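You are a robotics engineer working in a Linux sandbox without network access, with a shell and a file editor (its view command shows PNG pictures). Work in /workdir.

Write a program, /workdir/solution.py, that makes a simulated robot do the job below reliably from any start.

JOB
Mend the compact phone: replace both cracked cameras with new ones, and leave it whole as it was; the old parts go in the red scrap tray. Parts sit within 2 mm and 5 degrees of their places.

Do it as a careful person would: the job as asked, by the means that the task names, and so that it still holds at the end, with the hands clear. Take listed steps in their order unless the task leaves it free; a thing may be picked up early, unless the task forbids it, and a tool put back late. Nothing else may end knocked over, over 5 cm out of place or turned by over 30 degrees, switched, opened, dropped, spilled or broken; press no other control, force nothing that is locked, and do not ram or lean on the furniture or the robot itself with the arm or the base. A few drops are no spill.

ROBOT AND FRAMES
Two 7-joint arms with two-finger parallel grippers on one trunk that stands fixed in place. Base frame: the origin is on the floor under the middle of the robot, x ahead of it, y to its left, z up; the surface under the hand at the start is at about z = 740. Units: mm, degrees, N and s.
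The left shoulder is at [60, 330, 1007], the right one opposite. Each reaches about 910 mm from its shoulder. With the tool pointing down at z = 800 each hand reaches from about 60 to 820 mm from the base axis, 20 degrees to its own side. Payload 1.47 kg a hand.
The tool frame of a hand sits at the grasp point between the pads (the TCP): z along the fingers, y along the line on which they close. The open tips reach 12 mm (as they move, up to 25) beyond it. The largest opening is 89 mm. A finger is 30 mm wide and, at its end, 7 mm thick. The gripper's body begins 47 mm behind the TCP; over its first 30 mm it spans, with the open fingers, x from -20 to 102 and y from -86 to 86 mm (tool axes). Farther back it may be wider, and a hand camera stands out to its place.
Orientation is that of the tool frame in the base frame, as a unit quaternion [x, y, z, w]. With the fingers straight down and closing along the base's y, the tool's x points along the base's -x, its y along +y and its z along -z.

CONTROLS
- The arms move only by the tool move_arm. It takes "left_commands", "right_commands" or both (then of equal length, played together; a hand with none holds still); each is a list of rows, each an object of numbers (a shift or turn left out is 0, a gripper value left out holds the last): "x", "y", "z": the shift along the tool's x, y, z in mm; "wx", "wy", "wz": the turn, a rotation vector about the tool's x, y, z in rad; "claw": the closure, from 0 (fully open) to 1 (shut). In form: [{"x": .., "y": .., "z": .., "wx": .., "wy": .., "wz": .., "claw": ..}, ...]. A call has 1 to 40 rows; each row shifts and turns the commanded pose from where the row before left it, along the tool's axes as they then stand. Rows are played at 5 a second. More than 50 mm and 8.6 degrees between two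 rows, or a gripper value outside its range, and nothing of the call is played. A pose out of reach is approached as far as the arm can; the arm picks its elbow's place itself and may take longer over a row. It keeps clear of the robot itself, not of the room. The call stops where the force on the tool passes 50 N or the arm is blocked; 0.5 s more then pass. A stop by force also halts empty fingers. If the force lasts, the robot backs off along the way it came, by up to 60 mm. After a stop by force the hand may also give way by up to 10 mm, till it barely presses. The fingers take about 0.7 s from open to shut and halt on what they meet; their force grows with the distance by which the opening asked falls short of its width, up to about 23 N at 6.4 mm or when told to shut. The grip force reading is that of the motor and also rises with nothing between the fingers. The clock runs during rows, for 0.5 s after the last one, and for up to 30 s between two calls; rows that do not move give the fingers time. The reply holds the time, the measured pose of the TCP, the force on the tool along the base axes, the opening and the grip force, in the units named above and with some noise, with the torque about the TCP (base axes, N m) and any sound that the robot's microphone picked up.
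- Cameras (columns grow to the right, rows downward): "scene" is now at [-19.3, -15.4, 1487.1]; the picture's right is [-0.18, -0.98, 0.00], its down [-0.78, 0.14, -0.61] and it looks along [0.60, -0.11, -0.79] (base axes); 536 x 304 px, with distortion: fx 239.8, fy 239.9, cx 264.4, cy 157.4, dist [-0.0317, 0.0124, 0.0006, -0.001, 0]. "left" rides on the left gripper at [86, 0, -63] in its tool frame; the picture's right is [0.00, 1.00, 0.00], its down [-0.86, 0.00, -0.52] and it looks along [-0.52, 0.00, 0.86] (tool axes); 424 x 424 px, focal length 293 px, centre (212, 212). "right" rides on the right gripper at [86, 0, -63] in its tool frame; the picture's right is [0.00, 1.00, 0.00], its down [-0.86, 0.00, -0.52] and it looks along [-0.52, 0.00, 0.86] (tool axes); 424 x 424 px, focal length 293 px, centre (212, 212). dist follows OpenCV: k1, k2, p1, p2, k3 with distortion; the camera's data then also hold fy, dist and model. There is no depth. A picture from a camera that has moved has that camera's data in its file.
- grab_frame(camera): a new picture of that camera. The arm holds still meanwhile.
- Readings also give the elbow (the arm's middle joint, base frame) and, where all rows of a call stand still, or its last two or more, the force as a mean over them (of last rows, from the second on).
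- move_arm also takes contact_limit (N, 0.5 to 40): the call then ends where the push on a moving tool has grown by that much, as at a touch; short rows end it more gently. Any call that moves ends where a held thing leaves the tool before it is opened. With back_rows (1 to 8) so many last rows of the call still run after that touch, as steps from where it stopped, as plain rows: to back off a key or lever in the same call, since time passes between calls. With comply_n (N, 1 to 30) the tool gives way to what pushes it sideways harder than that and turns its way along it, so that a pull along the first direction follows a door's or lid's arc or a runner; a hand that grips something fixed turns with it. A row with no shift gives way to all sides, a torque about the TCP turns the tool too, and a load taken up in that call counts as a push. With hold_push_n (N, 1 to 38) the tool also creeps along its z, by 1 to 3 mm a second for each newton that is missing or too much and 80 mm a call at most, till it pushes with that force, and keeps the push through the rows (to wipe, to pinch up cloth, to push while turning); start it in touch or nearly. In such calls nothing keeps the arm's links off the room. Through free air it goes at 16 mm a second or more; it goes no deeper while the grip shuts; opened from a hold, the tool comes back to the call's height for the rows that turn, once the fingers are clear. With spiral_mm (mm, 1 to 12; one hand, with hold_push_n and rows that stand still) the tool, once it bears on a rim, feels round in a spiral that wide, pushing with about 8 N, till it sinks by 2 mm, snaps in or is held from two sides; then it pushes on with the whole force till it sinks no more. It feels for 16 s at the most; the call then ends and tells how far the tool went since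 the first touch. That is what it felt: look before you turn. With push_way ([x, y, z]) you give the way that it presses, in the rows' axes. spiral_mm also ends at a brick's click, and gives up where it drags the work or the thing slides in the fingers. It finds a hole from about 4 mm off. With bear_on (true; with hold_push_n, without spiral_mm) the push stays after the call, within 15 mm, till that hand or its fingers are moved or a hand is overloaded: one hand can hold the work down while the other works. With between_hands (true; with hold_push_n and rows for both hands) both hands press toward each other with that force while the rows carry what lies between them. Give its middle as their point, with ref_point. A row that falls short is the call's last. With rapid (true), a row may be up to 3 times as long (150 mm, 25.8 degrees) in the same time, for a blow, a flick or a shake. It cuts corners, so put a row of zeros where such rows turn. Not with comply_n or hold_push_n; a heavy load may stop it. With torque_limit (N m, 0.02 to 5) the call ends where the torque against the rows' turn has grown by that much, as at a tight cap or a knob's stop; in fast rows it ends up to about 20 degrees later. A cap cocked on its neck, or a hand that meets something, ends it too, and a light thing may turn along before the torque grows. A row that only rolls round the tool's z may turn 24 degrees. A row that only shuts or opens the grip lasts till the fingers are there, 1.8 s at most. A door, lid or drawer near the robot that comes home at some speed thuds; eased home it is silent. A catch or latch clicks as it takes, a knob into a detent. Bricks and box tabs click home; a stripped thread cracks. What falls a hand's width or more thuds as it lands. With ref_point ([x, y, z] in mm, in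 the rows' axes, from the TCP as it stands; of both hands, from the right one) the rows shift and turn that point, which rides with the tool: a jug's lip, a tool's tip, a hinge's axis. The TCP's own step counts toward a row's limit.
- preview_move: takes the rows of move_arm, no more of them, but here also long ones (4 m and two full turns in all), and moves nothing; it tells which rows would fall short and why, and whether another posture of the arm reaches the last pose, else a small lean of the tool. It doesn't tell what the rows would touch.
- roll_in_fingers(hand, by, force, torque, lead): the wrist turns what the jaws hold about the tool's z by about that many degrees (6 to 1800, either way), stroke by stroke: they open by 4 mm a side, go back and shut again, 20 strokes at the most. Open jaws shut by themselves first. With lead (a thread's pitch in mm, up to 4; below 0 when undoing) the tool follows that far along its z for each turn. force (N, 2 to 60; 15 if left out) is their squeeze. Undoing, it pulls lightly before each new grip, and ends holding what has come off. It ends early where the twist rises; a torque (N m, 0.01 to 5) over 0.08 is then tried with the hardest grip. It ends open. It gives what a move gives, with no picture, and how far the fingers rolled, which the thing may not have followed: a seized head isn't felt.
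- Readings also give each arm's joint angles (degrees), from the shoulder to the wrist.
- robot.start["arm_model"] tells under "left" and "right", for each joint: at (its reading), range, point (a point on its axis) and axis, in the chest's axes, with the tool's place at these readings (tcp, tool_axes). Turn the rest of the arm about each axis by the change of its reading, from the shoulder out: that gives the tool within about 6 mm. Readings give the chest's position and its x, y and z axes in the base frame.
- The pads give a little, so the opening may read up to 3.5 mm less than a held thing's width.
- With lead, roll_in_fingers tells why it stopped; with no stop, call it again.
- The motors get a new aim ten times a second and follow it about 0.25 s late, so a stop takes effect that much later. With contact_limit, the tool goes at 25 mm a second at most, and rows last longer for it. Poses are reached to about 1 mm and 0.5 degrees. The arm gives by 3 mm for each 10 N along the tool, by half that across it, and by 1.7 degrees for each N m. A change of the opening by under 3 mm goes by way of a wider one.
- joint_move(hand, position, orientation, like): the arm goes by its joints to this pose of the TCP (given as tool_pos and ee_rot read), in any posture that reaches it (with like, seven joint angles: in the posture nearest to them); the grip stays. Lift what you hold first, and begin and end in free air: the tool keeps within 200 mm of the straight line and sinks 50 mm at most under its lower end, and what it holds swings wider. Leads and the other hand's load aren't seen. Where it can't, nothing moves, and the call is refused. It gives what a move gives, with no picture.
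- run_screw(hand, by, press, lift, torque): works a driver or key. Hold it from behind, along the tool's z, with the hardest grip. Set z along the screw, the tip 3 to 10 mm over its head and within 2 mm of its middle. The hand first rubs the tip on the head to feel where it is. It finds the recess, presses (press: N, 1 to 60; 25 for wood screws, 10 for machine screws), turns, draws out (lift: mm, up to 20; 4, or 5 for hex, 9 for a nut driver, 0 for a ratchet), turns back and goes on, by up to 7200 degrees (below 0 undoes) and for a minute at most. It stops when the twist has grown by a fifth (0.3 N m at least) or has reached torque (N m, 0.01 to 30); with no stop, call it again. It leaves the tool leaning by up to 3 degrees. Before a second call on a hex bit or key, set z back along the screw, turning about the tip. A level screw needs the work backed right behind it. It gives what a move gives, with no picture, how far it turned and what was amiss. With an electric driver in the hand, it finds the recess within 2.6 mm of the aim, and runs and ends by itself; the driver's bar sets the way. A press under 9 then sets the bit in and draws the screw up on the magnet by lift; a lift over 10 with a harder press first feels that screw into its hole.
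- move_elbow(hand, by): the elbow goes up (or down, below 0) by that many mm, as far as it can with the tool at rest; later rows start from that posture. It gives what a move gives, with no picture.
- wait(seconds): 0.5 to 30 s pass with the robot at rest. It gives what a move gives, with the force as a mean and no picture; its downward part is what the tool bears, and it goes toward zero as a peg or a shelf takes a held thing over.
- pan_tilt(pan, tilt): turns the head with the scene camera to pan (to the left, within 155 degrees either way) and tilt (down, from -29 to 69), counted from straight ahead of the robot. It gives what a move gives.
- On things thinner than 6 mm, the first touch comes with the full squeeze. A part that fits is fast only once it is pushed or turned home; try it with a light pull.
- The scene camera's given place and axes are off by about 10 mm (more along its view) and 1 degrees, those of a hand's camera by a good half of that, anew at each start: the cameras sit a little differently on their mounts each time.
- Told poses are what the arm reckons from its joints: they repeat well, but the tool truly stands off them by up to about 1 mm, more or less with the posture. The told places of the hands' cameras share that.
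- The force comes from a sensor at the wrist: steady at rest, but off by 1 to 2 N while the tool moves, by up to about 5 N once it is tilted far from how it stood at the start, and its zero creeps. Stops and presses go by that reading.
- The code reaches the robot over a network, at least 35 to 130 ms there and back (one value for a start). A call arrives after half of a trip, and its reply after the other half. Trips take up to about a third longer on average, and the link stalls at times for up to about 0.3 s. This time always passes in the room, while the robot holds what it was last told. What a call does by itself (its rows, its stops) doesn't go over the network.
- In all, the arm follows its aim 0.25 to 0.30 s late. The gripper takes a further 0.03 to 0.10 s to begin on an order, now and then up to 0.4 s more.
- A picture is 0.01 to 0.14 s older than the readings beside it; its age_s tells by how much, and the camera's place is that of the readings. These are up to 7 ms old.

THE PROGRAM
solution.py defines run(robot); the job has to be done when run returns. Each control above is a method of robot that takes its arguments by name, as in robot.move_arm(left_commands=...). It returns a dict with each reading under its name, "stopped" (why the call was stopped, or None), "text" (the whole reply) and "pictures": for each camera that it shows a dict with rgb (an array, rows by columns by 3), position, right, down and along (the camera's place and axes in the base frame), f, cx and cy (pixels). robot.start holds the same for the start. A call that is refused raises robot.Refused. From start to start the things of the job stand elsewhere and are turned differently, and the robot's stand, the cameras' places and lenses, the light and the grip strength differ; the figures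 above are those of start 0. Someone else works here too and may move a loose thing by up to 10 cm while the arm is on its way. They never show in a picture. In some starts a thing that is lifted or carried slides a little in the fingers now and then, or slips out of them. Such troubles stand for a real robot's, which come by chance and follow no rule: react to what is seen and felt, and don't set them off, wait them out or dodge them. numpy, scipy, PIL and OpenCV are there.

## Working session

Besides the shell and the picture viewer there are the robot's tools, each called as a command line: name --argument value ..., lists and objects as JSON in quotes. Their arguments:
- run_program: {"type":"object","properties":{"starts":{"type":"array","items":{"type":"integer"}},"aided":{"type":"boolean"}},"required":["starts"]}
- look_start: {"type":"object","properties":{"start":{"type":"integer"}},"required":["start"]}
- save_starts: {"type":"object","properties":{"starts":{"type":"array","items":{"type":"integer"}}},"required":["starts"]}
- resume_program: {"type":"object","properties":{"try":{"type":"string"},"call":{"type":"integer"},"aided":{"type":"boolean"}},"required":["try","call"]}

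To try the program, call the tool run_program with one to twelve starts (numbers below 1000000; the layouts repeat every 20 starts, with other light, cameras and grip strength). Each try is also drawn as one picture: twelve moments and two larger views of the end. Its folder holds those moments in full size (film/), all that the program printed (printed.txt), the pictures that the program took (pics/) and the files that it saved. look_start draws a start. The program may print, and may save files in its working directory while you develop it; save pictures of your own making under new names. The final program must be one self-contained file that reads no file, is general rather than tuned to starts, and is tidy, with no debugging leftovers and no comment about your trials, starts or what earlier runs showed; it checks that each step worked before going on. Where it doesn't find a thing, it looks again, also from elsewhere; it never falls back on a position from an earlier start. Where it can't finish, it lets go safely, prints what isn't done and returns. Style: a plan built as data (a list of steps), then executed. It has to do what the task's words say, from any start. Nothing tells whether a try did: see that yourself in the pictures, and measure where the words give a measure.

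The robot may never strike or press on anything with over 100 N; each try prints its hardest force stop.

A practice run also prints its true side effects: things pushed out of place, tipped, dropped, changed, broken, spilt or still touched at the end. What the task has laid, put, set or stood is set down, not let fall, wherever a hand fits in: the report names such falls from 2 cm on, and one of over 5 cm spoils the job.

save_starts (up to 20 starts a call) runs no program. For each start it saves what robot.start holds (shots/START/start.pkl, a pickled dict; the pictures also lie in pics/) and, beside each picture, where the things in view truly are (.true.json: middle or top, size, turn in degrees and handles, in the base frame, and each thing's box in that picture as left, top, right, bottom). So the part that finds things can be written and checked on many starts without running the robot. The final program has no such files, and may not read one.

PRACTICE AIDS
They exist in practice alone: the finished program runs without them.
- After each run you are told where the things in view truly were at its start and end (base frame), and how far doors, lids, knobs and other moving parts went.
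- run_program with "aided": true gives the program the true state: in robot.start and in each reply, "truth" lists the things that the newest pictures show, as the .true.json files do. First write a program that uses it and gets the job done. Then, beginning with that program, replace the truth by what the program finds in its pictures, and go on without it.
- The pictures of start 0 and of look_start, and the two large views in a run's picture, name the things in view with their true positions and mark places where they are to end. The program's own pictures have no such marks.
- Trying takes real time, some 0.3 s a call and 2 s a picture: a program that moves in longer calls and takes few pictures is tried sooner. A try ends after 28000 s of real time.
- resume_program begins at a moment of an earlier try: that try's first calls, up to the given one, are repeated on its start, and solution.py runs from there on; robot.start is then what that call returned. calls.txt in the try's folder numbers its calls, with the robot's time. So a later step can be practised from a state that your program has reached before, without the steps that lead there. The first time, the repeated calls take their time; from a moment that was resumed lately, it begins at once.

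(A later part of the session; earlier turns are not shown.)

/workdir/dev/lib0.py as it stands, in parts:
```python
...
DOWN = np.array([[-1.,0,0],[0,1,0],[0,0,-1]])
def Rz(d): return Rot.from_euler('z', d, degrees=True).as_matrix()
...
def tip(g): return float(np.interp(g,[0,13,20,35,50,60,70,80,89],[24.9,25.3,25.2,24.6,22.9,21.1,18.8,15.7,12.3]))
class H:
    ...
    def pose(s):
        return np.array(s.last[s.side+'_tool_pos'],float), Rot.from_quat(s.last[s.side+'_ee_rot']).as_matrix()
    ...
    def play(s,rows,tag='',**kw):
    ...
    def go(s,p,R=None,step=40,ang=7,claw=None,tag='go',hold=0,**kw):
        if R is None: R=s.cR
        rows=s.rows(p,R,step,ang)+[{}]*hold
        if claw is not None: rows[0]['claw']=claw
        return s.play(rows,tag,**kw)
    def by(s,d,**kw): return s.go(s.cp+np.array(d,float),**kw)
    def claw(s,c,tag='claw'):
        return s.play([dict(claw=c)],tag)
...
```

```bash
cd /workdir; cat > dev/a1.py <<'EOF'
LOG=[]
PARTS=('fresh camera','cracked camera','back cover','antenna cover','spares board','red scrap tray','grey battery')
KNOWN={}
def snap(h,tag,cam=None):
    cam=cam or h.side
    r=h.r.grab_frame(camera=cam); h.lastpic=r
    p,R=h.pose()
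    tr=[o for o in r.get('truth',[]) if o['name'] in PARTS]
    LOG.append(dict(tag=tag,cam=cam,pic=r['pictures'][cam],p=p,R=R,gap=h.last[h.side+'_finger_gap'],truth=tr,t=h.last['clock'],q=h.last[h.side+'_joint angles']))
    for n in PARTS:
        L=[o for o in tr if o['name']==n]
        if L:
            s=[(o['centre'],o['yaw'],o['tilt']) for o in L]
            new=[x for x in s if x not in KNOWN.get(n+'#',[])]
            if new: print('      *',tag,n,new)
            KNOWN[n+'#']=KNOWN.get(n+'#',[])+new
            KNOWN[n]=L
    return tr
def reach(p,R):
    v=np.array(p)-247*R[:,2]-[60,-330,1007]
    a=v@R[:,2]
    return np.hypot(a,np.linalg.norm(v-a*R[:,2])-76)
def sync(h): h.cp=h.pose()[0]
def settle(h,p,R,**kw):
    h.go(p,R,hold=1,**kw)
    for i in range(2):
        e=np.array(p)-h.pose()[0]
        if np.abs(e).max()<0.6: break
        h.by(e,hold=1,tag='trim')
def lean(p,R):
    p=np.array(p,float); u=p[:2]-[60,-330]; u/=np.linalg.norm(u)
    for t in range(0,56,3):
        RR=Rot.from_rotvec(np.radians(t)*np.array([u[1],-u[0],0])).as_matrix()@R
        if reach(p,RR)<640: break
    return RR
def view(h,p,R,tag,**kw):
    h.go(p,lean(p,R),hold=1,tag=tag,**kw); snap(h,tag)
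def lift(h,tag,dz=22):
    h.claw(1); h.play([{}]); snap(h,tag+'_gripped'); home=h.pose()[0]
    h.by([0,0,6],step=1.5,tag='pull'); h.by([0,0,dz-6],step=8,hold=1); snap(h,tag+'_lifted')
    return home
def setdown(h,p,R,gap,tag):
    h.go([p[0],p[1],h.cp[2]],R,step=25,hold=1); snap(h,tag+'_carried')
    h.go([p[0],p[1],p[2]+6],R,step=15)
    h.by([0,0,-15],step=1.5,contact_limit=2.5); snap(h,tag+'_down')
    h.gap(gap); h.by([0,0,25],hold=1); sync(h); snap(h,tag+'_left')
def insert(h,home,R,F,gap,tag):
    h.go([home[0],home[1],h.cp[2]],R,step=25,hold=1); snap(h,tag+'_carried')
    settle(h,home+[0,0,10],R); snap(h,tag+'_over')
    h.go(home-[0,0,2],R,step=0.8,contact_limit=2,tag='touch dz')
    print('      dz',h.pose()[0]-home)
    h.play([{}]*6,'push',hold_push_n=F)
    print('      dz',h.pose()[0]-home)
    h.by([0,0,F*0.45],tag='ease'); snap(h,tag+'_in')
    h.gap(gap); h.by([0,0,20],hold=1); sync(h); snap(h,tag+'_after')
def run(robot):
    try: job(robot)
    finally: pickle.dump(LOG,open('log.pkl','wb'))
def job(robot):
    h=H(robot,'right'); l=H(robot,'left')
    l.go([330,430,1050],DOWN)
    R=Rz(-90)@DOWN
    h.go([380,-380,1020],Rz(-45)@DOWN)
    snap(h,'scene','scene')
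    P=np.array(KNOWN['back cover'][0]['centre']); P[2]=0
    print(robot.preview_move(right_commands=[dict(x=-600,y=400)])['text'])
    view(h,P+[-120,-60,960],Rz(-45)@DOWN,'survey1')
    view(h,P+[-110,-20,930],R,'survey2')
    view(h,P+[-20,-40,850],Rz(-45)@DOWN,'cal1')
    view(h,P+[-20,-40,850],Rz(-135)@DOWN,'cal2')
    view(h,P+[-20,-40,850],R,'cal3')
    view(h,P+[-110,0,850],R,'fing89')
    h.gap(50); snap(h,'fing50'); h.gap(14); snap(h,'fing14')
    G=P+[0,-16,0]
    h.claw(1); h.go(G+[0,0,806],R,hold=1); snap(h,'closed'); h.by([0,0,-15],step=0.7,contact_limit=2,tag='top')
    h.by([0,0,15]); h.gap(72); sync(h)
    settle(h,G+[0,0,812],R); snap(h,'back_hover')
    settle(h,G+[0,0,768+tip(60)],R,step=10); snap(h,'back_at')
    hb=lift(h,'back')
    setdown(h,P+[-115,60,763],R,72,'back')
    A=P+[0,-41,0]
    h.go(A+[0,0,830],R,claw=1-54/89); settle(h,A+[0,0,810],R); snap(h,'ant_hover')
    settle(h,A+[0,0,768.6+tip(46)],R,step=10); snap(h,'ant_at')
    ha=lift(h,'ant')
    setdown(h,P+[-185,50,765],R,58,'ant')
    hc=[]
    for k,dx in enumerate((-13,13)):
        C=P+[dx,-51.5,0]
        h.go(C+[0,0,830],R,claw=1-19/89); settle(h,C+[0,0,810],R); snap(h,'old%d_hover'%k)
        h.go(C+[0,0,798],R); h.by([0,0,-10],step=0.7,contact_limit=2,tag='rib'); snap(h,'old%d_at'%k)
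        hc.append(h.pose()[0])
        lift(h,'old%d'%k)
        T=np.array(KNOWN['red scrap tray'][0]['centre']); T[2]=0
        q=T+[-28+k*30,-12-k*14,772]
        RT=lean(q,Rz(-120)@DOWN)
        q=q-np.array([RT[0,2],RT[1,2],0])*25
        h.go(q+[0,0,40],RT,step=25,hold=1); snap(h,'old%d_carried'%k)
        h.by([0,0,-28],step=10); h.by([0,0,-30],step=1.5,contact_limit=2.5); snap(h,'old%d_down'%k)
        h.gap(22); h.by([0,0,50],hold=1); sync(h); snap(h,'old%d_left'%k)
    h.go(P+[-20,-60,850],R,claw=0); snap(h,'empty')
    for k,dx in enumerate((-13,13)):
        snap(h,'scene%d'%k,'scene')
        F=[o for o in KNOWN['fresh camera'] if o['centre'][2]<763][0]
        view(h,[F['centre'][0],F['centre'][1]+20,870],R,'new%d_wide'%k,claw=0)
        F=[o for o in KNOWN['fresh camera'] if o['centre'][2]<763][0]
        c=np.array(F['centre'])+Rz(F['yaw'])@[4.5,0,0]; c[2]=0; R2=Rz(F['yaw'])@DOWN
        h.go(c+[0,0,812],R2,claw=1-28/89,hold=1); snap(h,'new%d_hover'%k)
        settle(h,c+[0,0,752.7+tip(13)],R2,step=10); snap(h,'new%d_at'%k)
        lift(h,'new%d'%k,36)
        C=P+[dx,-51.5,hc[k][2]]
        insert(h,C,R,3,19,'new%d'%k)
        h.claw(1); h.go(C+[0,0,10],R); h.by([0,0,-12],step=0.7,contact_limit=3,tag='press'); h.play([{}]*4,'push',hold_push_n=6)
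        h.by([0,0,20]); sync(h); h.gap(30); snap(h,'new%d_pressed'%k)
    for n,name,home,w,gap,z,dy,F in (('ant','antenna cover',ha,46,54,741.5,0,5),('back','back cover',hb,60,72,742,16,12)):
        snap(h,'scene'+n,'scene')
        o=KNOWN[name][0]
        view(h,[o['centre'][0],o['centre'][1],870],R,n+'2_wide',claw=0)
        o=KNOWN[name][0]
        c=np.array(o['centre'])+Rz(o['yaw'])@[dy,0,0]; c[2]=0; R2=Rz(o['yaw'])@DOWN
        h.go(c+[0,0,790],R2,claw=1-(w+14)/89,hold=1); snap(h,n+'2_hover')
        settle(h,c+[0,0,z+tip(w)],R2,step=10); snap(h,n+'2_at')
        lift(h,n+'2',48)
        Hh=P+[0,-41 if n=='ant' else -16,home[2]]
        insert(h,Hh,R,F,gap,n+'2')
    h.go(P+[-20,-40,850],R,claw=0); snap(h,'end')
EOF
cat dev/lib0.py dev/a1.py > solution.py
```

```text
(no output)
```

run_program --starts '[0,1,2,3]' --aided true

```text
start 0: the program ran to its end; ended at 239 s after 231 calls; force stops 0; side effects: none; picture: runs/012_start0/film.png
truly, at the start (base frame, mm): fresh camera middle [528.0, -294.0, 755.0], turned -99.0 degrees; fresh camera middle [577.0, -302.0, 755.0], turned -99.0 degrees; back cover middle [580.0, -50.0, 771.0], turned -90.0 degrees; mend scrap top [630.0, 185.0, 744.0], turned -90.0 degrees; spares board middle [552.0, -303.0, 745.0], turned -99.0 degrees; red scrap tray middle [630.0, 185.0, 750.0], turned -90.0 degrees
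truly, at the end (base frame, mm): fresh camera middle [567.0, -97.0, 771.0], turned -90.0 degrees; fresh camera middle [593.0, -97.0, 771.0], turned -88.0 degrees; back cover middle [580.0, -50.0, 772.0], turned -89.0 degrees; mend scrap top [629.0, 183.0, 744.0], turned -92.0 degrees; spares board middle [552.0, -303.0, 745.0], turned -99.0 degrees; red scrap tray middle [629.0, 183.0, 750.0], turned -92.0 degrees; compact phone leaflet middle [889.0, -33.0, 873.0], turned -79.0 degrees; front cover middle [488.0, 460.0, 749.0], turned -90.0 degrees; screen window middle [570.0, 428.0, 752.0], turned -90.0 degrees; number keypad middle [570.0, 496.0, 754.0], turned -90.0 degrees; fascia parts board middle [560.0, 460.0, 745.0], turned -90.0 degrees; back shell middle [475.0, 665.0, 745.0], turned -90.0 degrees; call keypad middle [645.0, 418.0, 754.0], turned -90.0 degrees; small screen middle [645.0, 488.0, 753.0], turned -90.0 degrees
1] T [-0.01, -0.01, 0.01] gap 88.6 0.0  
r go t=213.3 [462.8   7.5 790.1] [ -0.41  -0.4  -89.11] F [-0.1, 0.1, 0.1] T [-0.02, 0.0, 0.01] gap 73.4 0.0  
r go t=215.0 [462.7   7.1 762.9] [ -0.41  -0.4  -89.11] F [-0.2, -0.1, 0.1] T [0.02, -0.03, 0.01] gap 73.4 0.2  
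r trim t=216.1 [465.5  10.8 763.2] [ -0.41  -0.4  -89.11] F [-0.2, 0.1, 0.2] T [-0.01, -0.03, -0.01] gap 73.4 0.0  
r trim t=217.1 [464.3  10.  763.2] [ -0.25  -0.4  -89.03] F [0.0, -0.1, 0.1] T [0.01, 0.0, -0.01] gap 73.4 0.1  
r claw t=218.9 [464.4  10.  763.3] [ -0.25  -0.4  -89.03] F [-0.1, 0.0, 0.2] T [-0.02, -0.02, -0.01] gap 60.1 22.3  
r  t=219.8 [464.4  10.  763.3] [ -0.25  -0.4  -89.03] F [-0.2, 0.2, 0.3] T [-0.02, -0.02, -0.01] gap 60.1 22.9  
      * back2_gripped back cover [([464.0, 26.0, 745.0], -89.0, 0)]
r pull t=221.4 [464.4  10.  768.8] [ -0.25  -0.4  -89.03] F [-0.2, 0.0, -0.1] T [-0.01, -0.01, 0.0] gap 60.1 22.7  
r go t=223.5 [465.2   9.5 811.1] [ -0.25  -0.4  -89.03] F [-0.1, -0.1, 0.0] T [0.0, 0.01, -0.01] gap 60.1 22.7  
      * back2_lifted back cover [([465.0, 26.0, 793.0], -89.0, 0)]
r go t=225.7 [579.9 -66.8 810.6] [ -0.25  -0.4  -89.03] F [0.2, 0.0, 0.0] T [-0.02, 0.01, 0.01] gap 60.1 22.6  
      * back2_carried back cover [([579.0, -50.0, 792.0], -89.0, 0)]
r go t=226.9 [580.1 -66.4 798.6] [ -0.25  -0.4  -89.03] F [-0.3, 0.1, -0.1] T [-0.01, -0.04, 0.0] gap 60.1 22.4  
r trim t=228.0 [580.  -65.2 799.7] [ -0.25  -0.4  -89.03] F [0.0, -0.3, -0.1] T [0.04, 0.01, 0.0] gap 60.1 22.9  
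r trim t=229.0 [580.  -66.3 799.6] [ -0.25  -0.4  -89.03] F [-0.1, -0.1, -0.3] T [0.02, -0.01, 0.0] gap 60.1 22.8  
      * back2_over back cover [([580.0, -50.0, 781.0], -89.0, 0)]
r touch dz t=232.7 [580.  -66.5 790.8] [ -0.25  -0.4  -89.03] F [0.0, -0.4, 0.3] T [0.04, -0.02, 0.01] gap 60.1 22.8 stopped in row 14 
      dz [ 0.  -0.5  1.5]
r push t=234.5 [580.8 -66.  790.8] [ -0.25  -0.4  -89.19] F [-3.4, -1.1, 11.3] T [-0.14, 0.13, -0.05] gap 60.1 22.5  
      dz [0.8 0.  1.5]
r ease t=235.4 [580.7 -66.3 790.7] [ -0.33  -0.32 -89.27] F [0.6, -0.4, 3.3] T [-0.06, 0.04, -0.06] gap 60.1 22.8  
      * back2_in back cover [([580.0, -50.0, 772.0], -89.0, 0)]
r gap72.0 t=236.6 [579.6 -66.5 788.6] [ -0.25  -0.4  -88.86] F [-0.2, 0.2, 0.1] T [-0.02, -0.02, 0.0] gap 72.4 0.1  
r go t=237.7 [580.1 -66.6 808.7] [ -0.25  -0.4  -88.7 ] F [0.1, 0.0, 0.0] T [0.01, 0.02, -0.01] gap 72.4 0.0  
r go t=239.0 [560.2 -89.9 850.3] [ -0.17  -0.32 -88.78] F [0.0, -0.1, 0.0] T [0.03, 0.01, 0.0] gap 88.9 0.1

start 1: the program ran to its end; ended at 231 s after 226 calls; force stops 0; side effects: none; picture: runs/012_start1/film.png
truly, at the start (base frame, mm): fresh camera middle [618.0, -360.0, 755.0], turned -57.0 degrees; fresh camera middle [660.0, -333.0, 755.0], turned -57.0 degrees; back cover middle [630.0, -100.0, 771.0], turned -90.0 degrees; cracked camera middle [643.0, -147.0, 771.0], turned -90.0 degrees; mend scrap top [680.0, 135.0, 744.0], turned -90.0 degrees; red scrap tray middle [680.0, 135.0, 750.0], turned -90.0 degrees; spares board middle [641.0, -350.0, 745.0], turned -57.0 degrees; screen window middle [620.0, 378.0, 752.0], turned -90.0 degrees; front cover middle [538.0, 410.0, 749.0], turned -90.0 degrees; call keypad middle [695.0, 368.0, 754.0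], turned -90.0 degrees; fascia parts board middle [610.0, 410.0, 745.0], turned -90.0 degrees; number keypad middle [620.0, 446.0, 754.0], turned -90.0 degrees
truly, at the end (base frame, mm): fresh camera middle [617.0, -147.0, 771.0], turned -90.0 degrees; fresh camera middle [646.0, -144.0, 772.0], turned -89.0 degrees; back cover middle [632.0, -99.0, 774.0], turned -90.0 degrees; cracked camera middle [685.0, 113.0, 748.0], turned -120.0 degrees; mend scrap top [680.0, 135.0, 744.0], turned -90.0 degrees; spares board middle [641.0, -350.0, 745.0], turned -57.0 degrees; red scrap tray middle [680.0, 135.0, 750.0], turned -90.0 degrees; front cover middle [538.0, 410.0, 749.0], turned -90.0 degrees; compact phone leaflet middle [951.0, 15.0, 873.0], turned -91.0 degrees; back shell middle [525.0, 615.0, 745.0], turned -90.0 degrees; number keypad middle [620.0, 446.0, 754.0], turned -90.0 degrees; screen window middle [620.0, 378.0, 752.0], turned -90.0 degrees; fascia parts board middle [610.0, 410.0, 745.0], turned -90.0 degrees
3] [  0.     0.16 -90.  ] F [0.2, 0.4, 0.0] T [-0.07, 0.02, 0.0] gap 88.7 0.1  
r go t=208.9 [515.  -40.6 790.5] [  0.     0.16 -90.  ] F [-0.1, 0.1, 0.1] T [-0.04, -0.01, 0.01] gap 73.9 0.2  
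r go t=210.4 [514.4 -40.  763.2] [  0.     0.16 -90.  ] F [-0.2, 0.1, 0.2] T [-0.03, -0.03, 0.0] gap 73.9 0.0  
r trim t=211.5 [515.5 -40.4 763.3] [  0.     0.16 -90.  ] F [-0.1, 0.2, 0.1] T [-0.04, -0.02, 0.01] gap 73.9 0.1  
r claw t=213.3 [515.4 -40.4 763.2] [  0.     0.16 -90.  ] F [-0.1, 0.3, 0.0] T [-0.05, -0.02, 0.01] gap 60.0 27.9  
r  t=214.2 [515.4 -40.4 763.2] [  0.     0.16 -90.  ] F [-0.2, 0.3, 0.1] T [-0.05, -0.02, 0.0] gap 60.0 28.4  
      * back2_gripped back cover [([516.0, -24.0, 745.0], -90.0, 0)]
r pull t=215.7 [515.8 -40.3 769.5] [  0.     0.16 -90.  ] F [-0.2, 0.1, -0.2] T [-0.02, -0.03, 0.01] gap 60.0 27.9  
r go t=217.7 [515.5 -39.5 811.5] [  0.     0.16 -90.  ] F [-0.2, 0.2, -0.1] T [-0.03, -0.04, 0.0] gap 60.0 27.7  
      * back2_lifted back cover [([516.0, -23.0, 793.0], -90.0, 0)]
r go t=219.9 [ 630.4 -116.   811.1] [  0.     0.16 -90.  ] F [-0.2, 0.2, -0.1] T [-0.04, -0.03, 0.0] gap 60.0 27.1  
      * back2_carried back cover [([631.0, -99.0, 793.0], -90.0, 0)]
r go t=221.0 [ 630.1 -115.8  799.1] [  0.     0.16 -90.  ] F [-0.1, 0.2, -0.2] T [-0.03, -0.02, 0.01] gap 60.0 27.7  
      * back2_over back cover [([630.0, -99.0, 781.0], -90.0, 0)]
r touch dz t=223.9 [ 630.6 -115.6  794. ] [  0.     0.16 -90.  ] F [0.1, 0.1, 0.9] T [-0.05, -0.03, 0.01] gap 60.0 27.4 stopped in row 11 
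      dz [0.6 0.4 4.8]
r push t=225.8 [ 632.8 -115.2  792.3] [  0.65   0.   -90.  ] F [-2.7, 0.0, 11.3] T [-0.31, -0.09, -0.04] gap 60.0 28.0  
      dz [2.8 0.8 3.1]
r ease t=226.7 [ 632.3 -115.5  792.6] [  0.49   0.   -90.  ] F [0.8, 0.5, 3.3] T [-0.15, -0.09, 0.04] gap 60.0 27.7  
      * back2_in back cover [([633.0, -99.0, 774.0], -90.0, 1)]
      * back2_in antenna cover [([632.0, -141.0, 774.0], -90.0, 1)]
r gap72.0 t=228.4 [ 630.4 -116.   789.8] [  0.     0.16 -90.  ] F [0.0, 0.2, 0.2] T [-0.04, -0.02, 0.01] gap 72.4 0.2  
r go t=229.4 [ 630.2 -116.3  810.1] [  0.     0.16 -90.  ] F [-0.3, 0.2, 0.1] T [-0.04, -0.05, 0.0] gap 72.4 0.0  
      * back2_after fresh camera [([646.0, -144.0, 772.0], -89.0, 0)]
      * back2_after back cover [([632.0, -99.0, 774.0], -90.0, 2)]
      * back2_after antenna cover [([632.0, -141.0, 775.0], -90.0, 2)]
r go t=230.5 [ 609.7 -139.8  848.9] [  0.     0.16 -89.84] F [-0.1, 0.3, -0.4] T [-0.05, -0.02, 0.0] gap 88.7 0.0

start 2: the program ran to its end; ended at 230 s after 229 calls; force stops 0; side effects: none; picture: runs/012_start2/film.png
truly, at the start (base frame, mm): fresh camera middle [522.0, -247.0, 755.0], turned -80.0 degrees; fresh camera middle [572.0, -238.0, 755.0], turned -80.0 degrees; back cover middle [680.0, -50.0, 771.0], turned -90.0 degrees; mend scrap top [730.0, 185.0, 744.0], turned -90.0 degrees; spares board middle [548.0, -247.0, 745.0], turned -80.0 degrees
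truly, at the end (base frame, mm): grey battery middle [680.0, -42.0, 769.0], turned -90.0 degrees; fresh camera middle [572.0, -238.0, 755.0], turned -80.0 degrees; antenna cover middle [511.0, 0.0, 742.0], turned -89.0 degrees; back cover middle [689.0, -50.0, 778.0], turned -89.0 degrees; mend scrap top [728.0, 187.0, 744.0], turned -92.0 degrees; spares board middle [548.0, -247.0, 745.0], turned -80.0 degrees; red scrap tray middle [728.0, 187.0, 750.0], turned -92.0 degrees; compact phone leaflet middle [984.0, -32.0, 873.0], turned -101.0 degrees; front cover middle [588.0, 460.0, 749.0], turned -90.0 degrees
    * ant2_after fresh camera [([710.0, -98.0, 774.0], -178.0, 89)]
r back2_wide t=205.5 [563.   26.4 868.3] [  0.81  -0.16 -89.6 ] F [-0.3, -0.4, -0.1] T [0.07, -0.05, 0.0] gap 88.8 0.0  
r go t=207.1 [564.   10.3 788.6] [  0.73  -0.08 -89.6 ] F [-0.1, -0.4, 0.1] T [0.06, -0.02, -0.01] gap 73.9 0.1  
r go t=208.7 [565.   10.5 762.9] [  0.65  -0.   -89.6 ] F [0.6, -0.5, 2.6] T [-0.01, 0.07, 0.0] gap 73.9 0.1  
r claw t=210.6 [564.9  11.8 766.6] [  0.49  -0.   -89.51] F [-1.4, 0.1, 8.5] T [-0.08, 0.25, -0.03] gap 60.0 27.6  
r  t=211.4 [564.9  11.8 766.6] [  0.49  -0.   -89.51] F [-1.6, 0.1, 8.8] T [-0.04, 0.25, -0.08] gap 60.0 28.2  
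      * back2_gripped antenna cover [([511.0, 0.0, 742.0], -89.0, 0)]
r pull t=213.0 [564.3  10.5 766.8] [  0.65  -0.   -89.35] F [-0.1, -0.4, -0.2] T [0.06, 0.0, -0.01] gap 60.0 27.4  
r go t=215.1 [564.   10.1 810. ] [  0.65  -0.   -89.51] F [0.1, -0.3, -0.3] T [0.04, 0.01, -0.01] gap 60.0 27.8  
      * back2_lifted back cover [([565.0, 25.0, 788.0], -90.0, 0)]
r go t=217.3 [679.7 -66.2 810.5] [  0.65  -0.   -89.35] F [0.1, -0.5, -0.3] T [0.05, 0.02, -0.01] gap 60.0 27.7  
      * back2_carried back cover [([680.0, -51.0, 789.0], -90.0, 0)]
r go t=218.5 [683.4 -65.9 804.5] [  1.62  -0.17 -89.35] F [2.5, -0.1, 5.9] T [-0.16, -0.26, 0.08] gap 60.0 27.5  
r trim t=219.6 [682.5 -65.7 803.8] [  2.27  -0.34 -89.2 ] F [3.6, -0.4, 10.2] T [-0.28, -0.43, 0.12] gap 60.0 28.3  
r trim t=220.6 [682.4 -65.4 802.9] [  2.91  -0.51 -89.04] F [5.6, -0.2, 13.6] T [-0.4, -0.54, 0.18] gap 60.0 27.7  
      * back2_over back cover [([684.0, -51.0, 781.0], -90.0, 3)]
r touch dz t=222.6 [685.3 -65.4 802.1] [  2.99  -0.43 -89.04] F [0.8, -0.2, 0.9] T [-0.02, -0.07, 0.02] gap 60.0 27.1 stopped in row 6  
      dz [ 5.3  0.6 13.1]
r push t=224.4 [687.4 -64.8 800.8] [  3.48  -0.28 -88.79] F [-0.4, -1.0, 10.4] T [0.01, -0.07, 0.08] gap 60.0 27.7  
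      dz [ 7.4  1.2 11.8]
r ease t=225.3 [687.1 -64.9 800.4] [  3.4   -0.35 -89.12] F [2.6, 0.4, 3.7] T [0.04, -0.14, 0.05] gap 60.0 28.0  
      * back2_in back cover [([688.0, -50.0, 778.0], -89.0, 3)]
r gap72.0 t=227.4 [686.9 -65.1 800.4] [  3.4   -0.52 -88.88] F [-0.1, -0.3, 0.3] T [0.05, -0.02, -0.01] gap 72.0 0.0  
r go t=228.4 [684.2 -65.4 816.7] [  2.99  -0.43 -88.88] F [-0.3, -0.6, 0.1] T [0.09, -0.05, 0.0] gap 72.0 0.1  
      * back2_after back cover [([689.0, -50.0, 778.0], -89.0, 3)]
r go t=229.8 [658.8 -90.1 849.4] [  2.99  -0.43 -88.88] F [-0.2, -0.3, 0.4] T [0.04, -0.03, 0.01] gap 88.8 0.1

start 3: the program ran to its end; ended at 234 s after 225 calls; force stops 0; side effects: none; picture: runs/012_start3/film.png
truly, at the start (base frame, mm): fresh camera middle [527.0, -85.0, 755.0], turned -84.0 degrees; fresh camera middle [577.0, -80.0, 755.0], turned -84.0 degrees; back cover middle [680.0, 50.0, 771.0], turned -90.0 degrees; mend scrap top [730.0, 285.0, 744.0], turned -90.0 degrees; spares board middle [553.0, -87.0, 745.0], turned -84.0 degrees; red scrap tray middle [730.0, 285.0, 750.0], turned -90.0 degrees
truly, at the end (base frame, mm): fresh camera middle [667.0, 3.0, 771.0], turned -91.0 degrees; fresh camera middle [693.0, 3.0, 771.0], turned -90.0 degrees; back cover middle [680.0, 50.0, 771.0], turned -90.0 degrees; mend scrap top [725.0, 290.0, 744.0], turned -94.0 degrees; spares board middle [553.0, -87.0, 745.0], turned -84.0 degrees; red scrap tray middle [725.0, 290.0, 750.0], turned -94.0 degrees; compact phone leaflet middle [980.0, -50.0, 873.0], turned -100.0 degrees; front cover middle [588.0, 560.0, 749.0], turned -90.0 degrees
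=205.0 [680.    8.6 791.8] [  0.     0.16 -89.84] F [-1.5, -0.7, 1.9] T [0.01, -0.1, 0.01] gap 46.4 24.8  ['heard: pop']
      * ant2_in antenna cover [([680.0, 9.0, 770.0], -91.0, 1)]
r gap54.0 t=206.1 [679.9   8.5 790.6] [  0.     0.16 -90.  ] F [-0.9, -0.1, -0.6] T [0.01, -0.12, -0.01] gap 53.6 0.1  
r go t=207.3 [679.6   8.6 810.7] [  0.     0.16 -89.84] F [-0.7, 0.2, -0.8] T [-0.03, -0.09, -0.01] gap 53.6 0.2  
r back2_wide t=209.4 [564.9 125.6 870.4] [  0.     0.16 -90.  ] F [-0.8, -0.2, -0.7] T [0.02, -0.1, -0.01] gap 88.4 0.0  
r go t=211.2 [565.2 109.8 790.5] [  0.     0.16 -90.  ] F [-0.6, -0.2, -0.4] T [0.04, -0.08, -0.01] gap 73.6 0.0  
r go t=212.7 [565.3 110.4 763.4] [  0.     0.16 -90.  ] F [-0.9, 0.1, -0.6] T [-0.01, -0.12, -0.01] gap 73.6 0.0  
r claw t=214.5 [565.3 110.3 763.4] [  0.     0.16 -90.  ] F [-0.8, -0.2, -0.2] T [0.02, -0.11, -0.01] gap 60.0 24.8  
r  t=215.3 [565.3 110.4 763.4] [  0.     0.16 -90.  ] F [-0.6, -0.2, -0.3] T [0.03, -0.08, -0.01] gap 60.0 25.1  
r pull t=216.9 [565.4 109.7 769.5] [  0.     0.16 -90.  ] F [-0.4, 0.1, -1.1] T [-0.01, -0.05, -0.01] gap 60.0 25.2  
r go t=218.9 [565.4 109.4 811.5] [  0.     0.16 -90.  ] F [-0.9, 0.1, -0.9] T [-0.03, -0.12, -0.01] gap 60.0 24.9  
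      * back2_lifted back cover [([566.0, 125.0, 793.0], -90.0, 0)]
r go t=221.1 [680.6  33.8 810.7] [  0.     0.16 -90.  ] F [-1.0, -0.2, -1.0] T [0.02, -0.14, -0.02] gap 60.0 25.4  
r go t=222.3 [680.8  33.9 799.1] [  0.     0.16 -90.  ] F [-0.6, 0.0, -0.8] T [0.0, -0.09, -0.01] gap 60.0 25.2  
r trim t=223.3 [679.8  33.6 800. ] [  0.     0.16 -90.  ] F [-0.8, -0.3, -1.0] T [0.03, -0.11, -0.01] gap 60.0 25.0  
      * back2_over back cover [([680.0, 49.0, 782.0], -90.0, 0)]
r touch dz t=227.0 [680.   34.  790.2] [  0.     0.32 -90.  ] F [-0.8, -0.2, 0.0] T [0.05, -0.09, -0.02] gap 60.0 24.7 stopped in row 15 
      dz [0.  0.  0.7]
r push t=228.9 [679.8  34.2 789.1] [  0.08   0.24 -89.84] F [-8.8, -5.3, 11.9] T [-0.01, 0.06, 0.0] gap 60.0 25.2  ['heard: snap']
      dz [-0.2  0.2 -0.4]
r ease t=229.7 [679.8  34.2 789.1] [  0.08   0.24 -90.  ] F [-5.0, -2.8, 4.3] T [0.03, -0.08, -0.02] gap 60.0 25.0  
r gap72.0 t=231.8 [679.8  34.2 789.1] [  0.08   0.24 -90.  ] F [-0.9, -0.3, -0.4] T [0.05, -0.13, -0.01] gap 72.4 0.0  
r go t=233.0 [680.   33.5 805.6] [  0.     0.16 -90.  ] F [-0.6, 0.0, -0.8] T [0.0, -0.07, -0.01] gap 72.4 0.0  
r go t=234.3 [659.4  10.2 849.9] [  0.     0.16 -89.84] F [-0.7, 0.0, -0.6] T [0.01, -0.1, -0.02] gap 88.7 0.0
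```

```bash
cd /workdir; ls runs; ls -la runs/012*
```

```text
002_start1
003_start4
004_start4
005_start4
006_start4
007_start4
008_start4
009_start4
010_start4
011_start4
012_start0
012_start1
012_start2
012_start3
runs/012_start0:
total 44520
drwxr-xr-x  4 agent agent     4096 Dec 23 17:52 .
drwxr-xr-x 16 agent agent     4096 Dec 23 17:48 ..
-rw-r--r--  1 agent agent     4807 Jan  1  1970 calls.txt
drwxr-xr-x  2 agent agent     4096 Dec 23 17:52 film
-rw-r--r--  1 agent agent  1417779 Jan  1  1970 film.png
-rw-r--r--  1 agent agent 44094415 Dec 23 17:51 log.pkl
drwxr-xr-x  2 agent agent    12288 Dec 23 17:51 pics
-rw-r--r--  1 agent agent    20869 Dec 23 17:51 printed.txt
-rw-r--r--  1 agent agent     9272 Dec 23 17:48 solution.py

runs/012_start1:
total 44520
drwxr-xr-x  4 agent agent     4096 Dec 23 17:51 .
drwxr-xr-x 16 agent agent     4096 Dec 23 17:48 ..
-rw-r--r--  1 agent agent     4706 Jan  1  1970 calls.txt
drwxr-xr-x  2 agent agent     4096 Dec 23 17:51 film
-rw-r--r--  1 agent agent  1409620 Jan  1  1970 film.png
-rw-r--r--  1 agent agent 44102576 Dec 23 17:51 log.pkl
drwxr-xr-x  2 agent agent    12288 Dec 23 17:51 pics
-rw-r--r--  1 agent agent    20576 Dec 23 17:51 printed.txt
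-rw-r--r--  1 agent agent     9272 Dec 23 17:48 solution.py

runs/012_start2:
total 44436
drwxr-xr-x  4 agent agent     4096 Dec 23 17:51 .
drwxr-xr-x 16 agent agent     4096 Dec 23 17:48 ..
-rw-r--r--  1 agent agent     4763 Jan  1  1970 calls.txt
drwxr-xr-x  2 agent agent     4096 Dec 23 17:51 film
-rw-r--r--  1 agent agent  1326017 Jan  1  1970 film.png
-rw-r--r--  1 agent agent 44101955 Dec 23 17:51 log.pkl
drwxr-xr-x  2 agent agent    12288 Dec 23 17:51 pics
-rw-r--r--  1 agent agent    20518 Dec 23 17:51 printed.txt
-rw-r--r--  1 agent agent     9272 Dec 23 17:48 solution.py

runs/012_start3:
total 44448
drwxr-xr-x  4 agent agent     4096 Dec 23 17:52 .
drwxr-xr-x 16 agent agent     4096 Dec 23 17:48 ..
-rw-r--r--  1 agent agent     4686 Jan  1  1970 calls.txt
drwxr-xr-x  2 agent agent     4096 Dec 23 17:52 film
-rw-r--r--  1 agent agent  1337382 Jan  1  1970 film.png
-rw-r--r--  1 agent agent 44109125 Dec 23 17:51 log.pkl
drwxr-xr-x  2 agent agent    12288 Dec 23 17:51 pics
-rw-r--r--  1 agent agent    20301 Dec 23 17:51 printed.txt
-rw-r--r--  1 agent agent     9272 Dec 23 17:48 solution.py
```

```bash
cd /workdir; ls; ls dev runs; cat dev/lib0.py; cat dev/a1.py
```

```text
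dev
pics
runs
shots
solution.py
start0
dev:
a1.py
e1.py
e2.py
e3.py
e4.py
e5.py
e6.py
e7.py
e8.py
lib0.py
mont.py

runs:
002_start1
003_start4
004_start4
005_start4
006_start4
007_start4
008_start4
009_start4
010_start4
011_start4
012_start0
012_start1
012_start2
012_start3
import numpy as np, cv2, json, pickle
from scipy.spatial.transform import Rotation as Rot
np.set_printoptions(suppress=True,precision=2,linewidth=200)
DOWN = np.array([[-1.,0,0],[0,1,0],[0,0,-1]])
def Rz(d): return Rot.from_euler('z', d, degrees=True).as_matrix()
def Ry(d): return Rot.from_euler('y', d, degrees=True).as_matrix()
def Rx(d): return Rot.from_euler('x', d, degrees=True).as_matrix()
CAM = np.array([86.,0,-63]); CAMDIR=np.array([-0.517,0,0.856])
def tip(g): return float(np.interp(g,[0,13,20,35,50,60,70,80,89],[24.9,25.3,25.2,24.6,22.9,21.1,18.8,15.7,12.3]))
class H:
    def __init__(s, robot, side):
        s.r=robot; s.side=side; s.last=robot.start; s.n=0
        s.cp,s.cR=s.pose()
    def pose(s):
        return np.array(s.last[s.side+'_tool_pos'],float), Rot.from_quat(s.last[s.side+'_ee_rot']).as_matrix()
    def rows(s,p,R,step=40,ang=7):
        p0,R0=s.cp,s.cR
        p=np.array(p,float)
        rv=Rot.from_matrix(R0.T@R).as_rotvec()
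        n=max(1,int(np.ceil(max(np.linalg.norm(p-p0)/step, np.degrees(np.linalg.norm(rv))/ang))))
        out=[];Rc=R0
        for i in range(n):
            d=Rc.T@(p-p0)/n
            out.append(dict(x=d[0],y=d[1],z=d[2],wx=rv[0]/n,wy=rv[1]/n,wz=rv[2]/n))
            Rc=Rc@Rot.from_rotvec(rv/n).as_matrix()
        return [{k:float(v) for k,v in r.items()} for r in out]
    def play(s,rows,tag='',**kw):
        for i in range(0,len(rows),40):
            s.last=s.r.move_arm(**{s.side+'_commands':rows[i:i+40]},**kw)
            for r in rows[i:i+40]:
                s.cp=s.cp+s.cR@np.array([r.get(k,0) for k in 'xyz'])
                s.cR=s.cR@Rot.from_rotvec([r.get(k,0) for k in ('wx','wy','wz')]).as_matrix()
            if s.last['stopped'] or 'hold_push_n' in kw or 'comply_n' in kw or 'out of reach' in s.last['text']:
                s.cp=s.pose()[0]
                if 'out of reach' in s.last['text'] or 'comply_n' in kw: s.cR=s.pose()[1]
            s.show(tag)
            if s.last['stopped']: break
        return s.last
    def show(s,tag=''):
        l=s.last;h=s.side
        p,R=s.pose()
        e=Rot.from_matrix(R@DOWN.T).as_euler('xyz',degrees=True)
        extra=[x[:110] for x in l['text'].split('\n') if not x.startswith(('stopped','left_','right_','chest','clock','head','right joints','left joints'))]
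        print(h[0],tag,'t=%.1f'%l['clock'],p,e,'F',l[h+'_wrist_force'],'T',l[h+'_wrist_torque'],'gap',l[h+'_finger_gap'],l[h+'_finger_force'],(l['stopped'] or '')[:17],extra or '')
    def go(s,p,R=None,step=40,ang=7,claw=None,tag='go',hold=0,**kw):
        if R is None: R=s.cR
        rows=s.rows(p,R,step,ang)+[{}]*hold
        if claw is not None: rows[0]['claw']=claw
        return s.play(rows,tag,**kw)
    def by(s,d,**kw): return s.go(s.cp+np.array(d,float),**kw)
    def claw(s,c,tag='claw'):
        return s.play([dict(claw=c)],tag)
    def gap(s,g): return s.claw(1-g/89.,'gap%.1f'%g)
    def look(s,target,R,dist):
        cam=np.array(target,float)-R@CAMDIR*dist
        s.go(cam-R@CAM,R,tag='look',hold=1)
        return s.pic()
    def pic(s):
        r=s.r.grab_frame(camera=s.side)
        s.lastpic=r
        return r['pictures'][s.side]
    def truth(s,*names):
        for o in s.lastpic.get('truth',[]):
            if not names or any(n in o['name'] for n in names): print('   ',o)
LOG=[]
PARTS=('fresh camera','cracked camera','back cover','antenna cover','spares board','red scrap tray','grey battery')
KNOWN={}
def snap(h,tag,cam=None):
    cam=cam or h.side
    r=h.r.grab_frame(camera=cam); h.lastpic=r
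    p,R=h.pose()
    tr=[o for o in r.get('truth',[]) if o['name'] in PARTS]
    LOG.append(dict(tag=tag,cam=cam,pic=r['pictures'][cam],p=p,R=R,gap=h.last[h.side+'_finger_gap'],truth=tr,t=h.last['clock'],q=h.last[h.side+'_joint angles']))
    for n in PARTS:
        L=[o for o in tr if o['name']==n]
        if L:
            s=[(o['centre'],o['yaw'],o['tilt']) for o in L]
            new=[x for x in s if x not in KNOWN.get(n+'#',[])]
            if new: print('      *',tag,n,new)
            KNOWN[n+'#']=KNOWN.get(n+'#',[])+new
            KNOWN[n]=L
    return tr
def reach(p,R):
    v=np.array(p)-247*R[:,2]-[60,-330,1007]
    a=v@R[:,2]
    return np.hypot(a,np.linalg.norm(v-a*R[:,2])-76)
def sync(h): h.cp=h.pose()[0]
def settle(h,p,R,**kw):
    h.go(p,R,hold=1,**kw)
    for i in range(2):
        e=np.array(p)-h.pose()[0]
        if np.abs(e).max()<0.6: break
        h.by(e,hold=1,tag='trim')
def lean(p,R):
    p=np.array(p,float); u=p[:2]-[60,-330]; u/=np.linalg.norm(u)
    for t in range(0,56,3):
        RR=Rot.from_rotvec(np.radians(t)*np.array([u[1],-u[0],0])).as_matrix()@R
        if reach(p,RR)<640: break
    return RR
def view(h,p,R,tag,**kw):
    h.go(p,lean(p,R),hold=1,tag=tag,**kw); snap(h,tag)
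def lift(h,tag,dz=22):
    h.claw(1); h.play([{}]); snap(h,tag+'_gripped'); home=h.pose()[0]
    h.by([0,0,6],step=1.5,tag='pull'); h.by([0,0,dz-6],step=8,hold=1); snap(h,tag+'_lifted')
    return home
def setdown(h,p,R,gap,tag):
    h.go([p[0],p[1],h.cp[2]],R,step=25,hold=1); snap(h,tag+'_carried')
    h.go([p[0],p[1],p[2]+6],R,step=15)
    h.by([0,0,-15],step=1.5,contact_limit=2.5); snap(h,tag+'_down')
    h.gap(gap); h.by([0,0,25],hold=1); sync(h); snap(h,tag+'_left')
def insert(h,home,R,F,gap,tag):
    h.go([home[0],home[1],h.cp[2]],R,step=25,hold=1); snap(h,tag+'_carried')
    settle(h,home+[0,0,10],R); snap(h,tag+'_over')
    h.go(home-[0,0,2],R,step=0.8,contact_limit=2,tag='touch dz')
    print('      dz',h.pose()[0]-home)
    h.play([{}]*6,'push',hold_push_n=F)
    print('      dz',h.pose()[0]-home)
    h.by([0,0,F*0.45],tag='ease'); snap(h,tag+'_in')
    h.gap(gap); h.by([0,0,20],hold=1); sync(h); snap(h,tag+'_after')
def run(robot):
    try: job(robot)
    finally: pickle.dump(LOG,open('log.pkl','wb'))
def job(robot):
    h=H(robot,'right'); l=H(robot,'left')
    l.go([330,430,1050],DOWN)
    R=Rz(-90)@DOWN
    h.go([380,-380,1020],Rz(-45)@DOWN)
    snap(h,'scene','scene')
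    P=np.array(KNOWN['back cover'][0]['centre']); P[2]=0
    print(robot.preview_move(right_commands=[dict(x=-600,y=400)])['text'])
    view(h,P+[-120,-60,960],Rz(-45)@DOWN,'survey1')
    view(h,P+[-110,-20,930],R,'survey2')
    view(h,P+[-20,-40,850],Rz(-45)@DOWN,'cal1')
    view(h,P+[-20,-40,850],Rz(-135)@DOWN,'cal2')
    view(h,P+[-20,-40,850],R,'cal3')
    view(h,P+[-110,0,850],R,'fing89')
    h.gap(50); snap(h,'fing50'); h.gap(14); snap(h,'fing14')
    G=P+[0,-16,0]
    h.claw(1); h.go(G+[0,0,806],R,hold=1); snap(h,'closed'); h.by([0,0,-15],step=0.7,contact_limit=2,tag='top')
    h.by([0,0,15]); h.gap(72); sync(h)
    settle(h,G+[0,0,812],R); snap(h,'back_hover')
    settle(h,G+[0,0,768+tip(60)],R,step=10); snap(h,'back_at')
    hb=lift(h,'back')
    setdown(h,P+[-115,60,763],R,72,'back')
    A=P+[0,-41,0]
    h.go(A+[0,0,830],R,claw=1-54/89); settle(h,A+[0,0,810],R); snap(h,'ant_hover')
    settle(h,A+[0,0,768.6+tip(46)],R,step=10); snap(h,'ant_at')
    ha=lift(h,'ant')
    setdown(h,P+[-185,50,765],R,58,'ant')
    hc=[]
    for k,dx in enumerate((-13,13)):
        C=P+[dx,-51.5,0]
        h.go(C+[0,0,830],R,claw=1-19/89); settle(h,C+[0,0,810],R); snap(h,'old%d_hover'%k)
        h.go(C+[0,0,798],R); h.by([0,0,-10],step=0.7,contact_limit=2,tag='rib'); snap(h,'old%d_at'%k)
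        hc.append(h.pose()[0])
        lift(h,'old%d'%k)
        T=np.array(KNOWN['red scrap tray'][0]['centre']); T[2]=0
        q=T+[-28+k*30,-12-k*14,772]
        RT=lean(q,Rz(-120)@DOWN)
        q=q-np.array([RT[0,2],RT[1,2],0])*25
        h.go(q+[0,0,40],RT,step=25,hold=1); snap(h,'old%d_carried'%k)
        h.by([0,0,-28],step=10); h.by([0,0,-30],step=1.5,contact_limit=2.5); snap(h,'old%d_down'%k)
        h.gap(22); h.by([0,0,50],hold=1); sync(h); snap(h,'old%d_left'%k)
    h.go(P+[-20,-60,850],R,claw=0); snap(h,'empty')
    for k,dx in enumerate((-13,13)):
        snap(h,'scene%d'%k,'scene')
        F=[o for o in KNOWN['fresh camera'] if o['centre'][2]<763][0]
        view(h,[F['centre'][0],F['centre'][1]+20,870],R,'new%d_wide'%k,claw=0)
        F=[o for o in KNOWN['fresh camera'] if o['centre'][2]<763][0]
        c=np.array(F['centre'])+Rz(F['yaw'])@[4.5,0,0]; c[2]=0; R2=Rz(F['yaw'])@DOWN
        h.go(c+[0,0,812],R2,claw=1-28/89,hold=1); snap(h,'new%d_hover'%k)
        settle(h,c+[0,0,752.7+tip(13)],R2,step=10); snap(h,'new%d_at'%k)
        lift(h,'new%d'%k,36)
        C=P+[dx,-51.5,hc[k][2]]
        insert(h,C,R,3,19,'new%d'%k)
        h.claw(1); h.go(C+[0,0,10],R); h.by([0,0,-12],step=0.7,contact_limit=3,tag='press'); h.play([{}]*4,'push',hold_push_n=6)
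        h.by([0,0,20]); sync(h); h.gap(30); snap(h,'new%d_pressed'%k)
    for n,name,home,w,gap,z,dy,F in (('ant','antenna cover',ha,46,54,741.5,0,5),('back','back cover',hb,60,72,742,16,12)):
        snap(h,'scene'+n,'scene')
        o=KNOWN[name][0]
        view(h,[o['centre'][0],o['centre'][1],870],R,n+'2_wide',claw=0)
        o=KNOWN[name][0]
        c=np.array(o['centre'])+Rz(o['yaw'])@[dy,0,0]; c[2]=0; R2=Rz(o['yaw'])@DOWN
        h.go(c+[0,0,790],R2,claw=1-(w+14)/89,hold=1); snap(h,n+'2_hover')
        settle(h,c+[0,0,z+tip(w)],R2,step=10); snap(h,n+'2_at')
        lift(h,n+'2',48)
        Hh=P+[0,-41 if n=='ant' else -16,home[2]]
        insert(h,Hh,R,F,gap,n+'2')
    h.go(P+[-20,-40,850],R,claw=0); snap(h,'end')
```

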